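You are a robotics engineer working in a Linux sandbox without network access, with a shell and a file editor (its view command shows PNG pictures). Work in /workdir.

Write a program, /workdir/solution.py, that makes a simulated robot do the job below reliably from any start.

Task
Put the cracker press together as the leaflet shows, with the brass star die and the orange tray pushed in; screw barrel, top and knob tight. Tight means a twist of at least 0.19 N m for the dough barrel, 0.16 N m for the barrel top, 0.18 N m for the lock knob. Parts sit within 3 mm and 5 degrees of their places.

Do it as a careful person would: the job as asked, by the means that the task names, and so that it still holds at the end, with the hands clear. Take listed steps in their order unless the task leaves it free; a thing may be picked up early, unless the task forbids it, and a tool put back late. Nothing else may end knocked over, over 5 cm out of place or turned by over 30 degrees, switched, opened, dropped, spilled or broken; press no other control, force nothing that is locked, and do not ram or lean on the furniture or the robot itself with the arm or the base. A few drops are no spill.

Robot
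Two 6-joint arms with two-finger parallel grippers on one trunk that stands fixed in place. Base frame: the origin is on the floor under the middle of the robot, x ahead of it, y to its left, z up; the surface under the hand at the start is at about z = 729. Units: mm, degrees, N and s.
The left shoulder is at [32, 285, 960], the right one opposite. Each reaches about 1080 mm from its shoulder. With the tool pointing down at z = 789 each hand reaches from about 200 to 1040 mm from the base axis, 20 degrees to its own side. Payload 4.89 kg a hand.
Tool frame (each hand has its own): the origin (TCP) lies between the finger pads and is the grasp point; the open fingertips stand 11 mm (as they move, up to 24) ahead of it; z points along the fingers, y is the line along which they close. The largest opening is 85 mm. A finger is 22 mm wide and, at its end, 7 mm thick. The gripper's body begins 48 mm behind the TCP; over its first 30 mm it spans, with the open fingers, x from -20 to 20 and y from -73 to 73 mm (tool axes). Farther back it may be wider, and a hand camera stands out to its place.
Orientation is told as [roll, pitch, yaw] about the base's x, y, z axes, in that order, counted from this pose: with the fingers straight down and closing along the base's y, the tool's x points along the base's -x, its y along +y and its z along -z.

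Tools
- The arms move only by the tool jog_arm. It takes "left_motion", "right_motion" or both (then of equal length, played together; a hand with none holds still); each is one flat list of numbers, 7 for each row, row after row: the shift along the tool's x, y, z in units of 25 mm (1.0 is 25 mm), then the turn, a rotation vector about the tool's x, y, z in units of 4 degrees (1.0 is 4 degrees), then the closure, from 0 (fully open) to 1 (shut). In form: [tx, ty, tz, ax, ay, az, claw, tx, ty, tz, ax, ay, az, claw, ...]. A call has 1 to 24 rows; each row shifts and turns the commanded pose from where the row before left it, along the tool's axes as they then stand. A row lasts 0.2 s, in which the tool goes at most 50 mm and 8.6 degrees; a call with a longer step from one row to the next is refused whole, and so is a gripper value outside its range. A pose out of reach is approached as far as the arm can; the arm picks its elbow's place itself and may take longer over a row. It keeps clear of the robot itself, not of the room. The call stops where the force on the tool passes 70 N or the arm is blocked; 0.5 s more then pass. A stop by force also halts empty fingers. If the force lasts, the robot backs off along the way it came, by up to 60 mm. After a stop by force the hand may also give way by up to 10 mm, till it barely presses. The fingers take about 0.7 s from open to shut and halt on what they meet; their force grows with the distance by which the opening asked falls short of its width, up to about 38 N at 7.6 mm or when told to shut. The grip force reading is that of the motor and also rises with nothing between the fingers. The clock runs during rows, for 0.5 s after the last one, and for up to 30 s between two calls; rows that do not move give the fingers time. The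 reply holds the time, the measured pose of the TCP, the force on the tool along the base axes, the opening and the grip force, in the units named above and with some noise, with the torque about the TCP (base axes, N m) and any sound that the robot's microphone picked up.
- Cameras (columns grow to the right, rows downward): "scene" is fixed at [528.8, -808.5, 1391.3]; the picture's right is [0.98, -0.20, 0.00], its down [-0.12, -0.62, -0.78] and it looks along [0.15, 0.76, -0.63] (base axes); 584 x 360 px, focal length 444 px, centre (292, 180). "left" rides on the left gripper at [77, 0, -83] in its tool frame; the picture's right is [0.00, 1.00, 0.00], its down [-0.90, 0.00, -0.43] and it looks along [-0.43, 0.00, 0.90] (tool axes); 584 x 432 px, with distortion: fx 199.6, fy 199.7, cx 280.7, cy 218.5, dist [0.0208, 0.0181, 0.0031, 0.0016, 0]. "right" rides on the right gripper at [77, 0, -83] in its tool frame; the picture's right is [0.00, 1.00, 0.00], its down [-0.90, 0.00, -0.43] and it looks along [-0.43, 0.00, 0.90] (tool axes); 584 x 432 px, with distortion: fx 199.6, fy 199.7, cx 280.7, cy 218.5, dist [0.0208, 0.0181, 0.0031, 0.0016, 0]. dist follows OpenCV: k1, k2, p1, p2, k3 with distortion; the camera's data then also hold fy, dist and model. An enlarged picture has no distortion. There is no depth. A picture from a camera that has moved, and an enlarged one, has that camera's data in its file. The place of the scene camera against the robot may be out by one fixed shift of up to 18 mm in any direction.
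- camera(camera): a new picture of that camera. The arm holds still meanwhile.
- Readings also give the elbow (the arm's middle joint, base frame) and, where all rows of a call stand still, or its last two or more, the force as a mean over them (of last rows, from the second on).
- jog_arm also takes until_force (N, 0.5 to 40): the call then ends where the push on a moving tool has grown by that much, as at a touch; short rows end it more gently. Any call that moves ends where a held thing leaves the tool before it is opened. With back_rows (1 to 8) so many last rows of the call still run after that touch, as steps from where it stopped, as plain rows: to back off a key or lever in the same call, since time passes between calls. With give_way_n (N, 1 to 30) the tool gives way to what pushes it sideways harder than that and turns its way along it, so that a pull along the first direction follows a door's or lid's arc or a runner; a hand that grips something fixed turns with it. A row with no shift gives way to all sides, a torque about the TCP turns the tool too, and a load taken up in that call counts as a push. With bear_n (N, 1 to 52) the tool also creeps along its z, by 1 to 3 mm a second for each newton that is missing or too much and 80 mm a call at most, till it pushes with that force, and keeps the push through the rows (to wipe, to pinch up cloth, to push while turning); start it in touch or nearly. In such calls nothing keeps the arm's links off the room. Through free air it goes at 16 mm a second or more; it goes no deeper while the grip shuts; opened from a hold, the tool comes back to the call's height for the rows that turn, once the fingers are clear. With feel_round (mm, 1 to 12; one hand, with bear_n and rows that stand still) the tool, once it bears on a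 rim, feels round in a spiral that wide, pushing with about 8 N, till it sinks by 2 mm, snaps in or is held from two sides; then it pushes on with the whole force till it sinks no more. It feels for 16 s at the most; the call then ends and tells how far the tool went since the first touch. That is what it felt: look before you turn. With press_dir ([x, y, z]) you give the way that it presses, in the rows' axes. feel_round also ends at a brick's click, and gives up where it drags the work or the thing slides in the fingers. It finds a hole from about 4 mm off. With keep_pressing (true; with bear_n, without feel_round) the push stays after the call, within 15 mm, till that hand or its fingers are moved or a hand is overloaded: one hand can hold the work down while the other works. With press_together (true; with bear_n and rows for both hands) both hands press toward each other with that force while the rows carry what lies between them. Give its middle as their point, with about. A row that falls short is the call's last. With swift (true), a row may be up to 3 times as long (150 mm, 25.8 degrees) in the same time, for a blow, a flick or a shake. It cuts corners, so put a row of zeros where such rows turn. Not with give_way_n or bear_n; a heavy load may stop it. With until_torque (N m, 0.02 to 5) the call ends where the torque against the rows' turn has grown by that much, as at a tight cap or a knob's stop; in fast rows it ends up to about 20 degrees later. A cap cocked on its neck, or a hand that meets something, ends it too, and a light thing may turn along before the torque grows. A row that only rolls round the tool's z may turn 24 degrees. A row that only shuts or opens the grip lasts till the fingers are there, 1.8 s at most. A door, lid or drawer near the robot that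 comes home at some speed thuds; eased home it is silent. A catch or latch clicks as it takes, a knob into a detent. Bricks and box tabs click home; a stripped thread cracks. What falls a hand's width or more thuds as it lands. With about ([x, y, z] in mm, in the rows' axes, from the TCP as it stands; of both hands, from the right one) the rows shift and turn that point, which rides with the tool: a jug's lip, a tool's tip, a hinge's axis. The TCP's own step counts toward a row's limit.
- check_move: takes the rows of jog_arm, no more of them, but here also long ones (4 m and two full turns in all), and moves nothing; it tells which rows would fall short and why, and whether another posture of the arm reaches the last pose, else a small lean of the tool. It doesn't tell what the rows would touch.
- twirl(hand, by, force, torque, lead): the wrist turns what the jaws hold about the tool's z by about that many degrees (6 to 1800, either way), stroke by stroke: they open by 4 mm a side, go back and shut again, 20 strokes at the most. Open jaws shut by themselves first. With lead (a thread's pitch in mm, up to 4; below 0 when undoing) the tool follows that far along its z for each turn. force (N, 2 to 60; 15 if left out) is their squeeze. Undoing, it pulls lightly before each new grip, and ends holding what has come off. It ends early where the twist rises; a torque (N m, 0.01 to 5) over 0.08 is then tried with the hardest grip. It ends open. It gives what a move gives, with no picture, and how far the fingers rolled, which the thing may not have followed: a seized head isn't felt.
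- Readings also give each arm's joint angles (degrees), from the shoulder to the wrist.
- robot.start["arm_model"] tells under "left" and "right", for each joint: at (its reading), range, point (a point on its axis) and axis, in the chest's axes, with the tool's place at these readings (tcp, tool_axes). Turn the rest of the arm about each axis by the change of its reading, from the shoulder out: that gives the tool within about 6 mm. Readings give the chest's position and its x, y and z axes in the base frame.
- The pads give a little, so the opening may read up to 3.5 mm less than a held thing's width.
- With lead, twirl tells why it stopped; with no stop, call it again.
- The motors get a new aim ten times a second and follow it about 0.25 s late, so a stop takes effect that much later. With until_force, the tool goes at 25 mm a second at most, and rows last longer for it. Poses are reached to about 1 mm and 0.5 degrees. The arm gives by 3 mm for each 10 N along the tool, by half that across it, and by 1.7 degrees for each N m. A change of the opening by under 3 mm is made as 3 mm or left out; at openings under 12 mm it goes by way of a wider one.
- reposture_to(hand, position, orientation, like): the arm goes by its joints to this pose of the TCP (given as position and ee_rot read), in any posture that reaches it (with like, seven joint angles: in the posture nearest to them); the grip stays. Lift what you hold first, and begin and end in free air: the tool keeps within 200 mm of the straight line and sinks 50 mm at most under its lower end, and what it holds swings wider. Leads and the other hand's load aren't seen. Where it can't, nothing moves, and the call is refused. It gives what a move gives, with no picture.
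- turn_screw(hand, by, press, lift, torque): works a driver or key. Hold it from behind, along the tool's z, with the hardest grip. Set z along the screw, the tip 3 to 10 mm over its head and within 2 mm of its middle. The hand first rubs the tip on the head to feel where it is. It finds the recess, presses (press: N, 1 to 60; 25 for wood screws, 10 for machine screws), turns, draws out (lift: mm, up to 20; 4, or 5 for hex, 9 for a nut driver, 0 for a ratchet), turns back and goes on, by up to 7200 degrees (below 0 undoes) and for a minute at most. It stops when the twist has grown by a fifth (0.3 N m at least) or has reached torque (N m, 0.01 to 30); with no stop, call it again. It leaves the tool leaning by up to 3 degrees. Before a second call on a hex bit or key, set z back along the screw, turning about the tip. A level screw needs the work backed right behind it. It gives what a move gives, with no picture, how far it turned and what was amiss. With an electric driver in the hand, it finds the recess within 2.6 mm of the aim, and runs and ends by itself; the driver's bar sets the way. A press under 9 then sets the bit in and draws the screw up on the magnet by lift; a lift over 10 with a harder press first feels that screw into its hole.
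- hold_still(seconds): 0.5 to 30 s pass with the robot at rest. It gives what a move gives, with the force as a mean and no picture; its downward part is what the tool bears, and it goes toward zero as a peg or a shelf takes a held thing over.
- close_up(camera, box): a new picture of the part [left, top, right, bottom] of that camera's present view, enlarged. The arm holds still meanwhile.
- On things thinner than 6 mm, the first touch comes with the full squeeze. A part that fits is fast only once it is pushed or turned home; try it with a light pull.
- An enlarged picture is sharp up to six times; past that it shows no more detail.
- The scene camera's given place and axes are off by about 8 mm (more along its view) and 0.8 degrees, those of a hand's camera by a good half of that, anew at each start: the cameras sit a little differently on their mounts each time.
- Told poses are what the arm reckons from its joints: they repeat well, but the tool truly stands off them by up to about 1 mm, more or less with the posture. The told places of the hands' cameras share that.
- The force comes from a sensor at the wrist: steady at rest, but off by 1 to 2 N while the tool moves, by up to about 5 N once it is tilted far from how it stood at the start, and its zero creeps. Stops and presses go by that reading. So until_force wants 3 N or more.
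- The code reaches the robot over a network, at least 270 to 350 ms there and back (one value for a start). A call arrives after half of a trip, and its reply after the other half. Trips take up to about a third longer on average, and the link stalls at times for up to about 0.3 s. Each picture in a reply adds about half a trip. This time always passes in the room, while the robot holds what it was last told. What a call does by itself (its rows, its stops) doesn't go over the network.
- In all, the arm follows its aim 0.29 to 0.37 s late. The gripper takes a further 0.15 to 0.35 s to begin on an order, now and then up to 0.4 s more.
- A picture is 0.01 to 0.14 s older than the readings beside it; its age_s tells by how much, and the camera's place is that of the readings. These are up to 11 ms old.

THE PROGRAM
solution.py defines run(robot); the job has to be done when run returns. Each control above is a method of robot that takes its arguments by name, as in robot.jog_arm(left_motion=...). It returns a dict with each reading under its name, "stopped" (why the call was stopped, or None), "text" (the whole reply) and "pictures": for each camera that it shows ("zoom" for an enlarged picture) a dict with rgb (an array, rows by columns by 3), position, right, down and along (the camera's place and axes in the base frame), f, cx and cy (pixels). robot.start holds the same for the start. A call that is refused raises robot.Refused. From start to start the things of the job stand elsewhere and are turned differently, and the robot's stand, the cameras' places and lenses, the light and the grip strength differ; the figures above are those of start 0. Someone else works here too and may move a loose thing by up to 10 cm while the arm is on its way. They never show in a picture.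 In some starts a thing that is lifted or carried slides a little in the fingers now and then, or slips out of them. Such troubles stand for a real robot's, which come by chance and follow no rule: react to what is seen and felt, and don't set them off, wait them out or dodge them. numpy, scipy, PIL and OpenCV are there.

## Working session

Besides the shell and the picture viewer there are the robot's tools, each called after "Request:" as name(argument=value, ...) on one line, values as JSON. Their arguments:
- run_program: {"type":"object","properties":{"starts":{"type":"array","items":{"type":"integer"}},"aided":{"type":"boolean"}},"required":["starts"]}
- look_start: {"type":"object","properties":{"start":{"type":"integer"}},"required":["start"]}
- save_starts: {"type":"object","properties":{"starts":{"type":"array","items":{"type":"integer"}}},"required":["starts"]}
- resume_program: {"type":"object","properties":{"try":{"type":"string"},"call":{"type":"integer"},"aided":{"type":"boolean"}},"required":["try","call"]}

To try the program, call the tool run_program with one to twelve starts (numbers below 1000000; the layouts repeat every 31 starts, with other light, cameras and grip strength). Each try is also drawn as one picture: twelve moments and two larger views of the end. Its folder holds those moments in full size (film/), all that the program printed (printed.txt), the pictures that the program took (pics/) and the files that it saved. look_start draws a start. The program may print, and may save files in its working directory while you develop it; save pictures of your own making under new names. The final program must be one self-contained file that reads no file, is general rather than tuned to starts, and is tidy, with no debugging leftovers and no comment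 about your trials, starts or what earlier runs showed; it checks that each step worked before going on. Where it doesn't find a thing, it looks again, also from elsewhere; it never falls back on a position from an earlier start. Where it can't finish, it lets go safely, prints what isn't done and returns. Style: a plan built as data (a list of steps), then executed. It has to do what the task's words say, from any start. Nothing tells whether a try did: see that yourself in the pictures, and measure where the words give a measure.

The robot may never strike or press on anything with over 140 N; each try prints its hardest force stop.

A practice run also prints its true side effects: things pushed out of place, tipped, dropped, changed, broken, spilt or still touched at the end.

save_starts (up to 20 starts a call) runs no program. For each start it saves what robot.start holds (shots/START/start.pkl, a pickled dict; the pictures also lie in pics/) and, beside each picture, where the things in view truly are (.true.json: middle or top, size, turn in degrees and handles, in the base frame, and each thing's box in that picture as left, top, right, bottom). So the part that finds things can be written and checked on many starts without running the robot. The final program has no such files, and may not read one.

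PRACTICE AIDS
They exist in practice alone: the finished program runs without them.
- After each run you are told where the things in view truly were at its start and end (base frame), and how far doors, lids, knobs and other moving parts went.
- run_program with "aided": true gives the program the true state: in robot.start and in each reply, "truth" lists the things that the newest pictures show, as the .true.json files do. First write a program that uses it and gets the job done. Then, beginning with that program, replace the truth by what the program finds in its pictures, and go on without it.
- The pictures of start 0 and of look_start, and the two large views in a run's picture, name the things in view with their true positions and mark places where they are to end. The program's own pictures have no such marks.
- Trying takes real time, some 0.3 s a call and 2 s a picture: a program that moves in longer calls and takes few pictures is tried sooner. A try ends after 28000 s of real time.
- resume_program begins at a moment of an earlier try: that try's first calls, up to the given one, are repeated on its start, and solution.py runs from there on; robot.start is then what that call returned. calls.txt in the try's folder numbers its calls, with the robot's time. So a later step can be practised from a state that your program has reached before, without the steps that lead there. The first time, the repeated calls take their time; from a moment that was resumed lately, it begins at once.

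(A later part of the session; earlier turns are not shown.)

```bash
cd /workdir && wc -l src/*.py && cat src/01_head.py src/02_shapes.py src/03_things.py
```

```text
   94 src/01_head.py
  110 src/02_shapes.py
  104 src/03_things.py
  229 src/04_arm.py
  261 src/05_vision.py
  798 total
"""Assemble the cracker press as its leaflet shows."""
import functools
import itertools

import cv2
import numpy as np
from scipy import ndimage
from scipy.spatial.distance import cdist
from scipy.spatial.transform import Rotation

# ---------------------------------------------------------------- geometry
# A pose is a 4 x 4 matrix; lengths are mm and angles degrees.

X, Y, Z = np.eye(3)


def unit(v):
    v = np.asarray(v, float)
    return v / np.maximum(np.linalg.norm(v, axis=-1, keepdims=True), 1e-9)


def length(v):
    return float(np.linalg.norm(v))


def wrap(angle, period=360.0):
    return (angle + period / 2) % period - period / 2


def shift(x, y=None, z=None):
    pose = np.eye(4)
    pose[:3, 3] = x if y is None else (x, y, z)
    return pose


def turn(axis, angle, about=(0, 0, 0)):
    x, y, z = unit(axis)
    cross = np.array([[0, -z, y], [z, 0, -x], [-y, x, 0]])
    a = np.radians(angle)
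    pose = np.eye(4)
    pose[:3, :3] += np.sin(a) * cross + (1 - np.cos(a)) * cross @ cross
    pose[:3, 3] = about - pose[:3, :3] @ about
    return pose


def inverse(pose):
    back = np.eye(4)
    back[:3, :3] = pose[:3, :3].T
    back[:3, 3] = -pose[:3, 3] @ pose[:3, :3]
    return back


def carry(pose, points):
    """Points moved by a pose, or by each of a stack of poses."""
    offset = pose[:3, 3] if pose.ndim == 2 else pose[:, None, :3, 3]
    return np.asarray(points, float) @ pose[..., :3, :3].swapaxes(-1, -2) + offset


def place(pose):
    return pose[:3, 3].copy()


def rotation_vector(pose):
    return Rotation.from_matrix(pose[:3, :3]).as_rotvec(degrees=True)


def angle_between(a, b):
    return float(np.degrees(np.arccos(np.clip(unit(a) @ unit(b), -1, 1))))


def heading(v):
    return float(np.degrees(np.arctan2(v[1], v[0])))


def tilt(pose):
    return angle_between(pose[:3, 2], Z)


def swing(a, b, about=(0, 0, 0)):
    """The shortest turn that takes the direction a to the direction b."""
    axis = np.cross(a, b)
    if length(axis) < 1e-6:
        axis = np.cross(a, (0.6, 0.8, 0.01))
    return turn(axis, angle_between(a, b), about)


def nudge(step, about=(0, 0, 0)):
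    """The motion of six numbers: a shift and a rotation vector."""
    return shift(step[:3]) @ turn(step[3:], length(step[3:]), about)


def pointing_down(point, yaw=0.0):
    return shift(point) @ turn(Z, yaw) @ turn(Y, 180)

# ------------------------------------------------------------------ shapes


def outline(half_x, half_y, corner, z, centre=(0, 0)):
    """A level rectangle with rounded corners, anticlockwise; a circle if all three sizes are equal."""
    if corner >= max(half_x, half_y):
        a = np.radians(np.arange(0, 360, 7.5))
        points = corner * np.c_[np.cos(a), np.sin(a)]
    else:
        points = np.array([(sx * (half_x - corner) + corner * np.cos(a), sy * (half_y - corner) + corner * np.sin(a))
                           for k, (sx, sy) in enumerate([(1, 1), (-1, 1), (-1, -1), (1, -1)])
                           for a in np.radians(90 * k + np.linspace(0, 90, 5 if corner > 0 else 1))])
    return np.c_[points + centre, np.full(len(points), float(z))]


def circle(radius, z):
    return outline(radius, radius, radius, z)


class Solid:
    """A convex body: an outline extruded along z and drawn in as its profile of (inset, z) pairs says."""

    def __init__(self, half_x, half_y, corner, profile, centre):
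        loops = np.array([outline(half_x - d, half_y - d, corner - d, z, centre) for d, z in profile])
        ahead = np.roll(loops, -1, axis=1)
        sides = unit(np.cross(ahead[:-1] - loops[:-1], loops[1:] - loops[:-1]))
        cap = np.tile(Z, (1, loops.shape[1], 1))
        faces = np.concatenate([-cap, sides, cap])
        self.edges = np.concatenate([
            np.stack([loops, ahead, faces[:-1], faces[1:]], 2).reshape(-1, 4, 3),
            np.stack([loops[:-1], loops[1:], sides, np.roll(sides, 1, 1)], 2).reshape(-1, 4, 3)])
        self.normals = np.vstack([sides.reshape(-1, 3), -Z, Z])
        self.offsets = (self.normals * np.vstack([loops[:-1].reshape(-1, 3), loops[0, 0], loops[-1, 0]])).sum(1)
        self.corners = loops.reshape(-1, 3)
        low, high = profile[0][1], profile[-1][1]
        self.middle = np.array([*centre, (low + high) / 2])
        self.core = np.array([half_x - corner, half_y - corner, (high - low) / 2])
        self.corner = corner

    def distance(self, points):
        """The signed distance to the prism round the body."""
        x, y, z = np.moveaxis(np.abs(points - self.middle) - self.core, -1, 0)
        flat = np.hypot(np.maximum(x, 0), np.maximum(y, 0)) + np.minimum(np.maximum(x, y), 0) - self.corner
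        return np.hypot(np.maximum(flat, 0), np.maximum(z, 0)) + np.minimum(np.maximum(flat, z), 0)

    def crossed(self, points, rays, margin):
        """Which stretches from points to points + rays pass through the body grown by margin."""
        rate = rays @ self.normals.T
        rate[np.abs(rate) < 1e-9] = 1e-9
        t = (self.offsets + margin - points @ self.normals.T) / rate
        return np.where(rate < 0, t, 0).max(1) < np.where(rate > 0, t, 1).min(1)


def lathe(*profile, centre=(0, 0)):
    """A solid of revolution from (radius, z) pairs."""
    widest = max(radius for radius, _ in profile)
    return Solid(widest, widest, widest, [(widest - radius, z) for radius, z in profile], centre)


def block(half_x, half_y, low, high, corner=0.0, ease=0.0, centre=(0, 0)):
    """A box; corner rounds its upright edges and ease its top and bottom ones."""
    arc = [(ease * (1 - np.sin(a)), ease * (1 - np.cos(a))) for a in np.radians([0, 30, 60, 90] if ease else [0])]
    return Solid(half_x, half_y, corner, [(d, low + z) for d, z in arc] + [(d, high - z) for d, z in arc[::-1]], centre)


class Shape:
    """Solids and the marks on their top and bottom faces, sampled along every edge that a camera may see."""

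    def __init__(self, solids, above=(), below=(), spacing=2.5):
        self.solids = solids
        edges = [solid.edges for solid in solids]
        for loops, facing in ((above, Z), (below, -Z)):
            for loop in loops:
                normal = np.tile(facing, (len(loop), 1))
                edges.append(np.stack([loop, np.roll(loop, -1, 0), normal, normal], 1))
        start, end, left, right = np.concatenate(edges).transpose(1, 0, 2)
        size = np.linalg.norm(end - start, axis=1)
        count = np.maximum(np.ceil(size / spacing).astype(int), 1)
        edge = np.repeat(np.arange(len(size)), count)
        along = np.concatenate([(np.arange(n) + 0.5) / n for n in count])
        self.points = start[edge] + along[:, None] * (end - start)[edge]
        self.tangents = unit(end - start)[edge]
        self.left, self.right = left[edge], right[edge]
        bend = (self.left * self.right).sum(1)
        self.sharp = (bend < 0.75) | (self.left == self.right).all(1)
        self.share = (size / count)[edge] / spacing
        self.corners = np.vstack([solid.corners for solid in solids])
        self.middle = (self.corners.min(0) + self.corners.max(0)) / 2
        self.radius = np.linalg.norm(self.corners - self.middle, axis=1).max()
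        self.height = self.corners[:, 2].max()
        self.skin = self.points[np.unique(np.round(self.points / (0.2 * self.radius + 3)), axis=0, return_index=True)[1]]

    def distance(self, points):
        return np.min([solid.distance(points) for solid in self.solids], 0)

    def crossed(self, points, rays, margin):
        return np.any([solid.crossed(points, rays, margin) for solid in self.solids], 0)

    def seen_from(self, eye):
        """Indices of the edge samples in sight, and their outward directions (zero off the silhouette)."""
        rays = eye - self.points
        a, b = (rays * self.left).sum(1) > 0, (rays * self.right).sum(1) > 0
        index = np.flatnonzero((a != b) | (self.sharp & a))
        index = index[~self.crossed(self.points[index], rays[index], -0.15)]
        out = unit(np.cross(self.tangents[index], rays[index]))
        out *= np.sign((out * (self.left + self.right)[index]).sum(1))[:, None]
        backed = self.crossed(self.points[index] + 0.6 * out - rays[index], 2 * rays[index], 0)
        return index, out * (~backed & (a != b)[index])[:, None]


# ------------------------------------------------------------------ things
# Each thing's frame has its origin under its axis and z up; the stand's front is its -y.

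STAR = np.array([(r * np.cos(a), r * np.sin(a), 0) for r, a in zip([12.9, 5.3] * 6, np.radians(np.arange(0, 360, 30)))])
DIE = lathe((19.4, 0), (20, 0.6), (20, 12.4), (19.4, 13))
BOARD = Shape([block(100, 140, 0, 8)], spacing=8)
SHAPES = {
    "stand": Shape([block(70, 75, 2, 12, 2.6, 2.5, (0, -20)), block(66, 32, 70, 80), lathe((23.7, 80), (23.7, 91)),
                    block(43, 2.6, 12, 22, centre=(0, 41.6)),
                    *[lathe((9, 12), (9, 70), centre=(x, 0)) for x in (-56, 56)],
                    *[block(2, 54.3, 12, 16.5, centre=(x, -15.4)) for x in (-41.2, 41.2)]], spacing=4),
    "tray": Shape([Solid(37.9, 57.9, 8.5, [(5.5, 0), (3.7, 0.5), (2.4, 1.8), (1.9, 3.5), (0, 16.5), (0.4, 17.6), (1.3, 18)], (0, 0))],
                  [outline(35.2, 55.2, 5.8, 18)]),
    "top": Shape([lathe((27, 0), (27, 16)), lathe((11, 16), (11, 22))], [circle(6.4, 22)], [circle(22.5, 0)]),
    "star die": Shape([DIE], [STAR + 13 * Z], [STAR], spacing=1.5),
    "handle": Shape([block(58, 12, 0, 16, 3.1, 3)], [outline(4.6, 4.6, 0, 16)], [outline(4.6, 4.6, 0, 0)]),
    "knob": Shape([lathe((9, 0), (9, 3)), lathe((12.9, 3), (13.75, 10), (13, 15), (8, 16.4), (1, 17))], [], [circle(3.2, 0)],
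                  spacing=1.5),
    "left board": BOARD,
    "right board": BOARD,
    "leaflet": Shape([block(210, 148, -2, 0, centre=(0, 148))], spacing=10),
    "barrel": Shape([lathe((28, 0), (28, 22), (22, 26)), lathe((22, 26), (22, 100))],
                    [circle(19, 100)], [circle(24.5, 0)]),
    "plunger": Shape([lathe((18.2, 0), (18.2, 13)), lathe((6, 13), (6, 104)), lathe((4.8, 104), (4.8, 118)),
                      lathe((3, 118), (3, 131))]),
    "ribbon die": Shape([DIE], [outline(11, 0.8, 0, 13, (0, y)) for y in (-8, 0, 8)]),
}

# Colours as the logarithms of brightness, red over green and blue over green: their means and spreads.
WOOD = (4.55, 0.23, -0.35), (0.5, 0.06, 0.08)
TINTS = {
    "table": ((4.75, -0.08, 0.02), (0.6, 0.1, 0.1)),
    "stand": ((3.85, -0.57, -0.31), (0.6, 0.18, 0.13)),
    "tray": ((4.3, 0.43, -1.4), (0.6, 0.13, 0.3)),
    "top": ((4.0, 1.2, 0.04), (0.6, 0.3, 0.15)),
    "star die": ((3.95, 0.19, -0.9), (0.55, 0.11, 0.22)),
    "handle": ((4.05, 0.39, -0.3), (0.45, 0.07, 0.08)),
    "knob": ((3.55, 0.0, 0.0), (0.35, 0.11, 0.11)),
    "left board": WOOD,
    "right board": WOOD,
    "leaflet": ((4.95, 0.03, -0.06), (0.5, 0.06, 0.06)),
    "barrel": ((4.6, 0.0, 0.0), (0.7, 0.13, 0.16)),
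    "plunger": ((4.75, 0.04, -0.06), (0.6, 0.08, 0.1)),
    "ribbon die": ((4.45, -0.04, 0.05), (0.4, 0.1, 0.13)),
}

# The tilts at which each thing may rest.
RESTS = {"stand": (0,), "tray": (0,), "top": (0, 18, 90, 160, 180), "star die": (0, 22, 90), "handle": (0, 90),
         "knob": (0, 35, 90, 145, 180), "left board": (0,), "right board": (0,), "leaflet": (60,),
         "barrel": (0, 94, 180), "plunger": (0, 76, 97), "ribbon die": (0, 22)}

# The turn about its axis that leaves each thing as it was; 1 for the round ones.
SYMMETRY = {"stand": 360, "tray": 180, "top": 1, "star die": 60, "handle": 180, "knob": 1, "left board": 180,
            "right board": 180, "leaflet": 360, "barrel": 1, "plunger": 1, "ribbon die": 180}


class Trouble(Exception):
    """Something went otherwise than planned; the step may be tried again."""


class Thing:
    def __init__(self, name):
        self.name = name
        self.shape = SHAPES[name]
        self.pose = None

    @property
    def middle(self):
        return carry(self.pose, self.shape.middle)


class Cell:
    """The robot, its latest readings and what is known of the table."""

    def __init__(self, robot):
        self.robot = robot
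        self.reading = robot.start
        self.lenses = robot.start["pictures"]
        self.arms = [Arm(self, "left"), Arm(self, "right")]
        self.things = {name: Thing(name) for name in SHAPES}
        self.table = 730.0

    def call(self, control, **arguments):
        reply = getattr(self.robot, control)(**arguments)
        if "left_position" in reply:
            self.reading = reply
        return reply

    def obstacles(self, ignore=()):
        held = [arm.load for arm in self.arms]
        return [t for t in self.things.values() if t.pose is not None and t not in ignore and t not in held]

    def clearance(self, centres, radii, ignore=(), enough=60.0):
        """For each set of spheres, its distance to the table and the things on it, up to enough."""
        gaps = np.minimum(centres[..., 2] - self.table - radii, enough)
        radii = np.broadcast_to(radii, gaps.shape)
        for thing in self.obstacles(ignore):
            near = ((centres - thing.middle) ** 2).sum(-1) < (thing.shape.radius + radii + enough) ** 2
            if near.any():
                distance = thing.shape.distance(carry(inverse(thing.pose), centres[near]))
                gaps[near] = np.minimum(gaps[near], distance - radii[near])
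        return gaps.min(-1)
```

```bash
cd /workdir && cat src/04_arm.py
```

```text
# -------------------------------------------------------------------- arms

UPPER_ARM, FOREARM, WRIST_OFFSET, WRIST_LINK, TOOL_LENGTH = 425, 392, 134, 100, 242
ROLL_LIMIT = 170
WIDEST = 85
CAMERA = shift(77, 0, -83) @ turn(Y, -25.5) @ turn(Z, 90)


def fingertip(opening):
    """How far the fingertips stand ahead of the TCP."""
    return 11 + 54 * (np.sqrt(1 - ((opening / 2 - 5) / 57.15) ** 2) - 0.755)


@functools.lru_cache(maxsize=None)
def hand_spheres(opening):
    """Rows of x, y, z and radius that cover the gripper and, last, its camera, in the tool's frame."""
    pad, tip = opening / 2, fingertip(opening)
    finger = [(x, pad + y, tip - 0.5, 0.5) for x in (-10.5, 10.5) for y in (0.5, 7)]
    finger += [(x, pad + 3.8, tip - z, 3.8) for x in (-7.5, 0, 7.5) for z in (3.8, 10.5)]
    finger += [(x, pad + 6.5, tip - z, 6.5) for x in (-5, 5) for z in (19, 27, 35, 43)]
    bend = np.arcsin((pad - 5) / 57.15) - np.radians(34)
    knuckle, joint = np.array([30.6 + 32 * np.cos(bend), -83.4 - 32 * np.sin(bend)]), np.array([pad + 25, tip - 51])
    finger += [(x, *p, 10) for x in (-6, 6) for p in [*np.linspace(knuckle, joint, 4), (pad + 15, tip - 44), (44, -82)]]
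    finger += [(x, *p, 9) for x in (-12, 0, 12) for p in np.linspace((pad + 9, tip - 49), (18, -66), 3)]
    body = [(0, y, -69, 21.5) for y in (-20, 0, 20)] + [(0, y, -92, 33) for y in (-12, 12)]
    body += [(0, 0, -z, 43) for z in (128, 160, 195)] + [(0, 0, -245, 52), (0, 0, -275, 50)]
    body += [(-40, 0, -92, 25), (-40, 0, -112, 25), (55, 0, -115, 18), (83, 0, -98, 26)]
    return np.array(finger + [(x, -y, z, r) for x, y, z, r in finger] + body, float)


class Posture:
    """How an arm stands for each of some TCP places and tool directions, with its elbow up."""

    def __init__(self, arm, points, axes):
        self.wrist = points - TOOL_LENGTH * axes
        x, y, _ = (self.wrist - arm.base).T
        bearing = np.arctan2(y, x) - np.arcsin(np.clip(arm.inward * WRIST_OFFSET / np.hypot(x, y), -1, 1))
        out = np.c_[np.cos(bearing), np.sin(bearing), 0 * x]
        across = np.cross(Z, out)
        self.link = unit(np.cross(axes, across))
        self.knuckle = self.wrist - WRIST_LINK * self.link
        self.cuff = self.knuckle - arm.inward * WRIST_OFFSET * across
        span = np.linalg.norm(self.cuff - arm.base, axis=1, keepdims=True)
        along = (self.cuff - arm.base) / span
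        part = np.minimum((span ** 2 + UPPER_ARM ** 2 - FOREARM ** 2) / (2 * span), UPPER_ARM)
        self.elbow = arm.base + part * along + np.sqrt(UPPER_ARM ** 2 - part ** 2) * np.cross(along, across)
        self.stretch = span[:, 0] / (UPPER_ARM + FOREARM)
        self.fine = ((0.4 < self.stretch) & (self.stretch < 0.988) & (np.abs((axes * across).sum(1)) < 0.92)
                     & (self.link[:, 2] > -0.8) & ((self.link * out).sum(1) > 0.1))
        self.strain = (np.maximum(self.stretch - 0.9, 0) / 0.02) ** 2

    def rolls(self, poses):
        """The angle of the last joint for tool poses with these places and directions."""
        x = poses[:, :3, 0]
        return np.degrees(np.arctan2((np.cross(x, self.link) * poses[:, :3, 2]).sum(1), -(x * self.link).sum(1)))

    def spheres(self):
        forearm = [self.cuff + k * (self.elbow - self.cuff) for k in (0, 0.15, 0.3, 0.5, 0.7)]
        return np.stack([self.knuckle, (self.knuckle + self.wrist) / 2, (self.knuckle + self.cuff) / 2, *forearm], 1)


class Arm:
    def __init__(self, cell, side):
        self.cell, self.side = cell, side
        self.inward = -1 if side == "left" else 1
        self.base = np.add(cell.reading["chest position"], (60, -420 * self.inward, 0))
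        self.opening = min(self.read("width"), WIDEST)
        self.aim = self.pose
        self.mount, self.cast = np.zeros(6), np.zeros(3)
        self.load, self.hold = None, None

    def read(self, name):
        return np.array(self.cell.reading[f"{self.side}_{name}"], float)

    @property
    def pose(self):
        pose = shift(self.read("position"))
        pose[:3, :3] = Rotation.from_euler("xyz", self.read("ee_rot"), degrees=True).as_matrix()
        return pose @ turn(Y, 180)

    @property
    def other(self):
        return next(arm for arm in self.cell.arms if arm is not self)

    def posture(self, poses):
        return Posture(self, poses[:, :3, 3], poses[:, :3, 2])

    def roll(self, pose):
        return float(self.posture(pose[None]).rolls(pose[None])[0])

    def spheres(self, poses, opening=None):
        """Centres (one set for each pose) and radii of spheres that cover the hand and the forearm."""
        hand = hand_spheres(round(float(self.read("width") if opening is None else opening)))
        limb = self.posture(poses).spheres()
        return np.concatenate([carry(poses, hand[:, :3]), limb], 1), np.r_[hand[:, 3], np.full(limb.shape[1], 58)]

    def clearance(self, poses, opening=None, ignore=()):
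        """For each pose, the room that the arm has from the table, the things on it and the other arm."""
        centres, radii = self.spheres(poses, opening)
        theirs, sizes = self.other.spheres(self.other.pose[None])
        mine, big = radii > 9.5, sizes > 9.5
        apart = cdist(centres[:, mine].reshape(-1, 3), theirs[0, big]) - sizes[big]
        apart = (apart.min(1).reshape(len(poses), -1) - radii[mine]).min(1)
        return np.minimum(self.cell.clearance(centres, radii, ignore), apart)

    def cheapest(self, poses, costs, room):
        """The pose of least cost that is in reach and has that much room."""
        posture = self.posture(poses)
        usable = np.flatnonzero(posture.fine & (np.abs(posture.rolls(poses)) < ROLL_LIMIT))
        usable = usable[np.argsort((costs + posture.strain)[usable])]
        for k in range(0, len(usable), 40):
            some = poses[usable[k:k + 40]]
            free = self.clearance(some) > room
            if free.any():
                return some[free][0]
        return None

    def sweep(self, waypoints, step, angle):
        """Poses one row apart through waypoints of place, tool direction and roll, eased at both ends."""
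        w = np.array([np.r_[point, axis, roll] for point, axis, roll in waypoints])
        rows = [max(length(b[:3] - a[:3]) / step,
                    (1.3 * angle_between(a[3:6], b[3:6]) + abs(b[6] - a[6]) + 0.1 * length(b[:2] - a[:2])) / angle, 1e-3)
                for a, b in zip(w, w[1:])]
        marks = np.r_[0, np.cumsum(rows)]
        pace = np.r_[0.3, 0.65, np.ones(max(int(marks[-1]) - 1, 0)), 0.65, 0.3, 0.1]
        w = np.array([np.interp(np.cumsum(pace) / pace.sum() * marks[-1], marks, column) for column in w.T]).T
        axes, rolls = unit(w[:, 3:6]), np.radians(w[:, 6:])
        link = Posture(self, w[:, :3], axes).link
        x = -np.cos(rolls) * link - np.sin(rolls) * np.cross(axes, link)
        poses = np.tile(np.eye(4), (len(w), 1, 1))
        poses[:, :3] = np.stack([x, np.cross(axes, x), axes, w[:, :3]], 2)
        return poses

    def waypoint(self, pose, height=0.0, draw=0.0):
        """A pose as a waypoint: raised to a height, and drawn toward the shoulder as told or as the reach demands."""
        point = place(pose)
        if height or draw:
            point[2] = max(point[2], height)
            points = point + np.arange(draw, draw + 250, 10)[:, None] * unit((self.base - point) * (1, 1, 0))
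            point = points[np.argmax(Posture(self, points, np.tile(pose[:3, 2], (len(points), 1))).stretch < 0.965)]
        return point, pose[:3, 2], self.roll(pose)

    def route(self, goal):
        """The best of some ways to a pose: short, in reach and well clear of everything."""
        step, angle = (22, 6) if self.load else (36, 7.5)
        ends = self.waypoint(self.aim), self.waypoint(goal)
        heights = [max(self.aim[2, 3], goal[2, 3])] + [self.cell.table + h for h in (150, 220, 290, 360, 430)]
        ways = [[]] + [[self.waypoint(self.aim, h, a), self.waypoint(goal, h, b)]
                       for h in heights for a, b in ((0, 0), (90, 0), (0, 90), (170, 170))]
        options = sorted((self.sweep([ends[0], *way, ends[1]], step, angle) for way in ways), key=len)
        best, least = None, np.inf
        for poses in options:
            if len(poses) < least and self.posture(poses).fine[1:].all():
                room = self.clearance(poses)
                if self.load:
                    room = np.minimum(room, self.cell.clearance(carry(poses @ self.hold, self.load.shape.skin), 0))
                cost = len(poses) + ((np.maximum(50 - room, 0) / 20) ** 3).sum()
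                if cost < least and room.min() > min(8, room[0] - 1, room[-1] - 1):
                    best, least = poses, cost
        if best is None:
            raise Trouble(f"the {self.side} arm finds no free way")
        return best

    def play(self, poses, **options):
        """Run the tool through poses, one a row; returns why it stopped early, if it did."""
        for k in range(0, len(poses), 24):
            rows = []
            for pose in poses[k:k + 24]:
                step, self.aim = inverse(self.aim) @ pose, pose
                rows += [*place(step) / 25, *rotation_vector(step) / 4, 1 - self.opening / WIDEST]
            reply = self.cell.call("jog_arm", **{f"{self.side}_motion": [float(v) for v in rows]}, **options)
            error = inverse(self.aim) @ self.pose
            if reply["stopped"] or "bear_n" in options or "out of reach" in reply["text"]:
                self.aim = self.pose
            else:
                self.aim = self.aim @ nudge(0.3 * np.r_[place(error), rotation_vector(error)])
            if reply["stopped"]:
                return reply["stopped"]
        return None

    def travel(self, goal):
        """Go to a pose through free air."""
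        stopped = self.play(self.route(goal))
        if stopped or length(place(self.pose) - place(goal)) > 12:
            raise Trouble(f"the {self.side} arm did not get through: {stopped or 'it fell short'}")

    def glide(self, goal, speed=60.0, **options):
        """Go straight to a pose near by, at a speed in mm a second."""
        return self.play(self.sweep([self.waypoint(self.aim), self.waypoint(goal)], 0.2 * speed, 4), **options)

    def grip(self, opening):
        self.opening = min(opening, WIDEST)
        self.play([self.aim])

    def face(self, point, direction, distance, roll=None, above=16):
        """Bring the camera to look at a point as nearly as may be along a direction and from a distance."""
        sight = CAMERA @ turn(X, above)
        sides = [unit(np.cross(direction, carry(turn(Z, a), X))) for a in range(10, 370, 45)]
        directions = [direction] + [carry(turn(side, lean), direction) for side in sides for lean in (12, 25, 40)]
        spins = np.array([turn(Z, a) @ inverse(sight) for a in range(0, 360, 15)])
        poses, costs = [], []
        for d, farther in itertools.product(directions, (1, 1.2, 1.5)):
            poses.append(shift(point) @ swing(Z, d) @ shift(0, 0, -distance * farther) @ spins)
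            costs += [angle_between(d, direction) + 60 * (farther - 1)] * len(spins)
        poses = np.concatenate(poses)
        rolls = self.posture(poses).rolls(poses)
        costs += 0.08 * np.abs(rolls - self.roll(self.aim)) if roll is None else 0.4 * np.abs(rolls - roll)
        goal = self.cheapest(poses, costs, 35)
        if goal is None:
            raise Trouble(f"the {self.side} camera finds no place to look from")
        self.travel(goal)

    def photograph(self, point, radius):
        """An enlarged picture of a ball round a point, or None if the camera is turned away from it."""
        lens = self.cell.lenses[self.side]
        x, y, z = carry(inverse(self.pose @ CAMERA), point + radius * np.r_[np.eye(3), -np.eye(3)] @ (self.pose @ CAMERA)[:3, :3].T).T
        if z.min() < 20:
            return None
        spots = np.c_[x / z, y / z] * lens["f"] + (lens["cx"], lens["cy"])
        size = np.array(lens["rgb"].shape[1::-1])
        half = size / 2 * np.clip((np.ptp(spots, axis=0) / size).max(), 1 / 6, 1)
        middle = np.clip((spots.min(0) + spots.max(0)) / 2, half, size - half)
        return self.enlarge(np.r_[middle - half, middle + half])

    def enlarge(self, box):
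        reply = self.cell.call("close_up", camera=self.side, box=[int(v) for v in box])
        return View(reply["pictures"]["zoom"], self)
```

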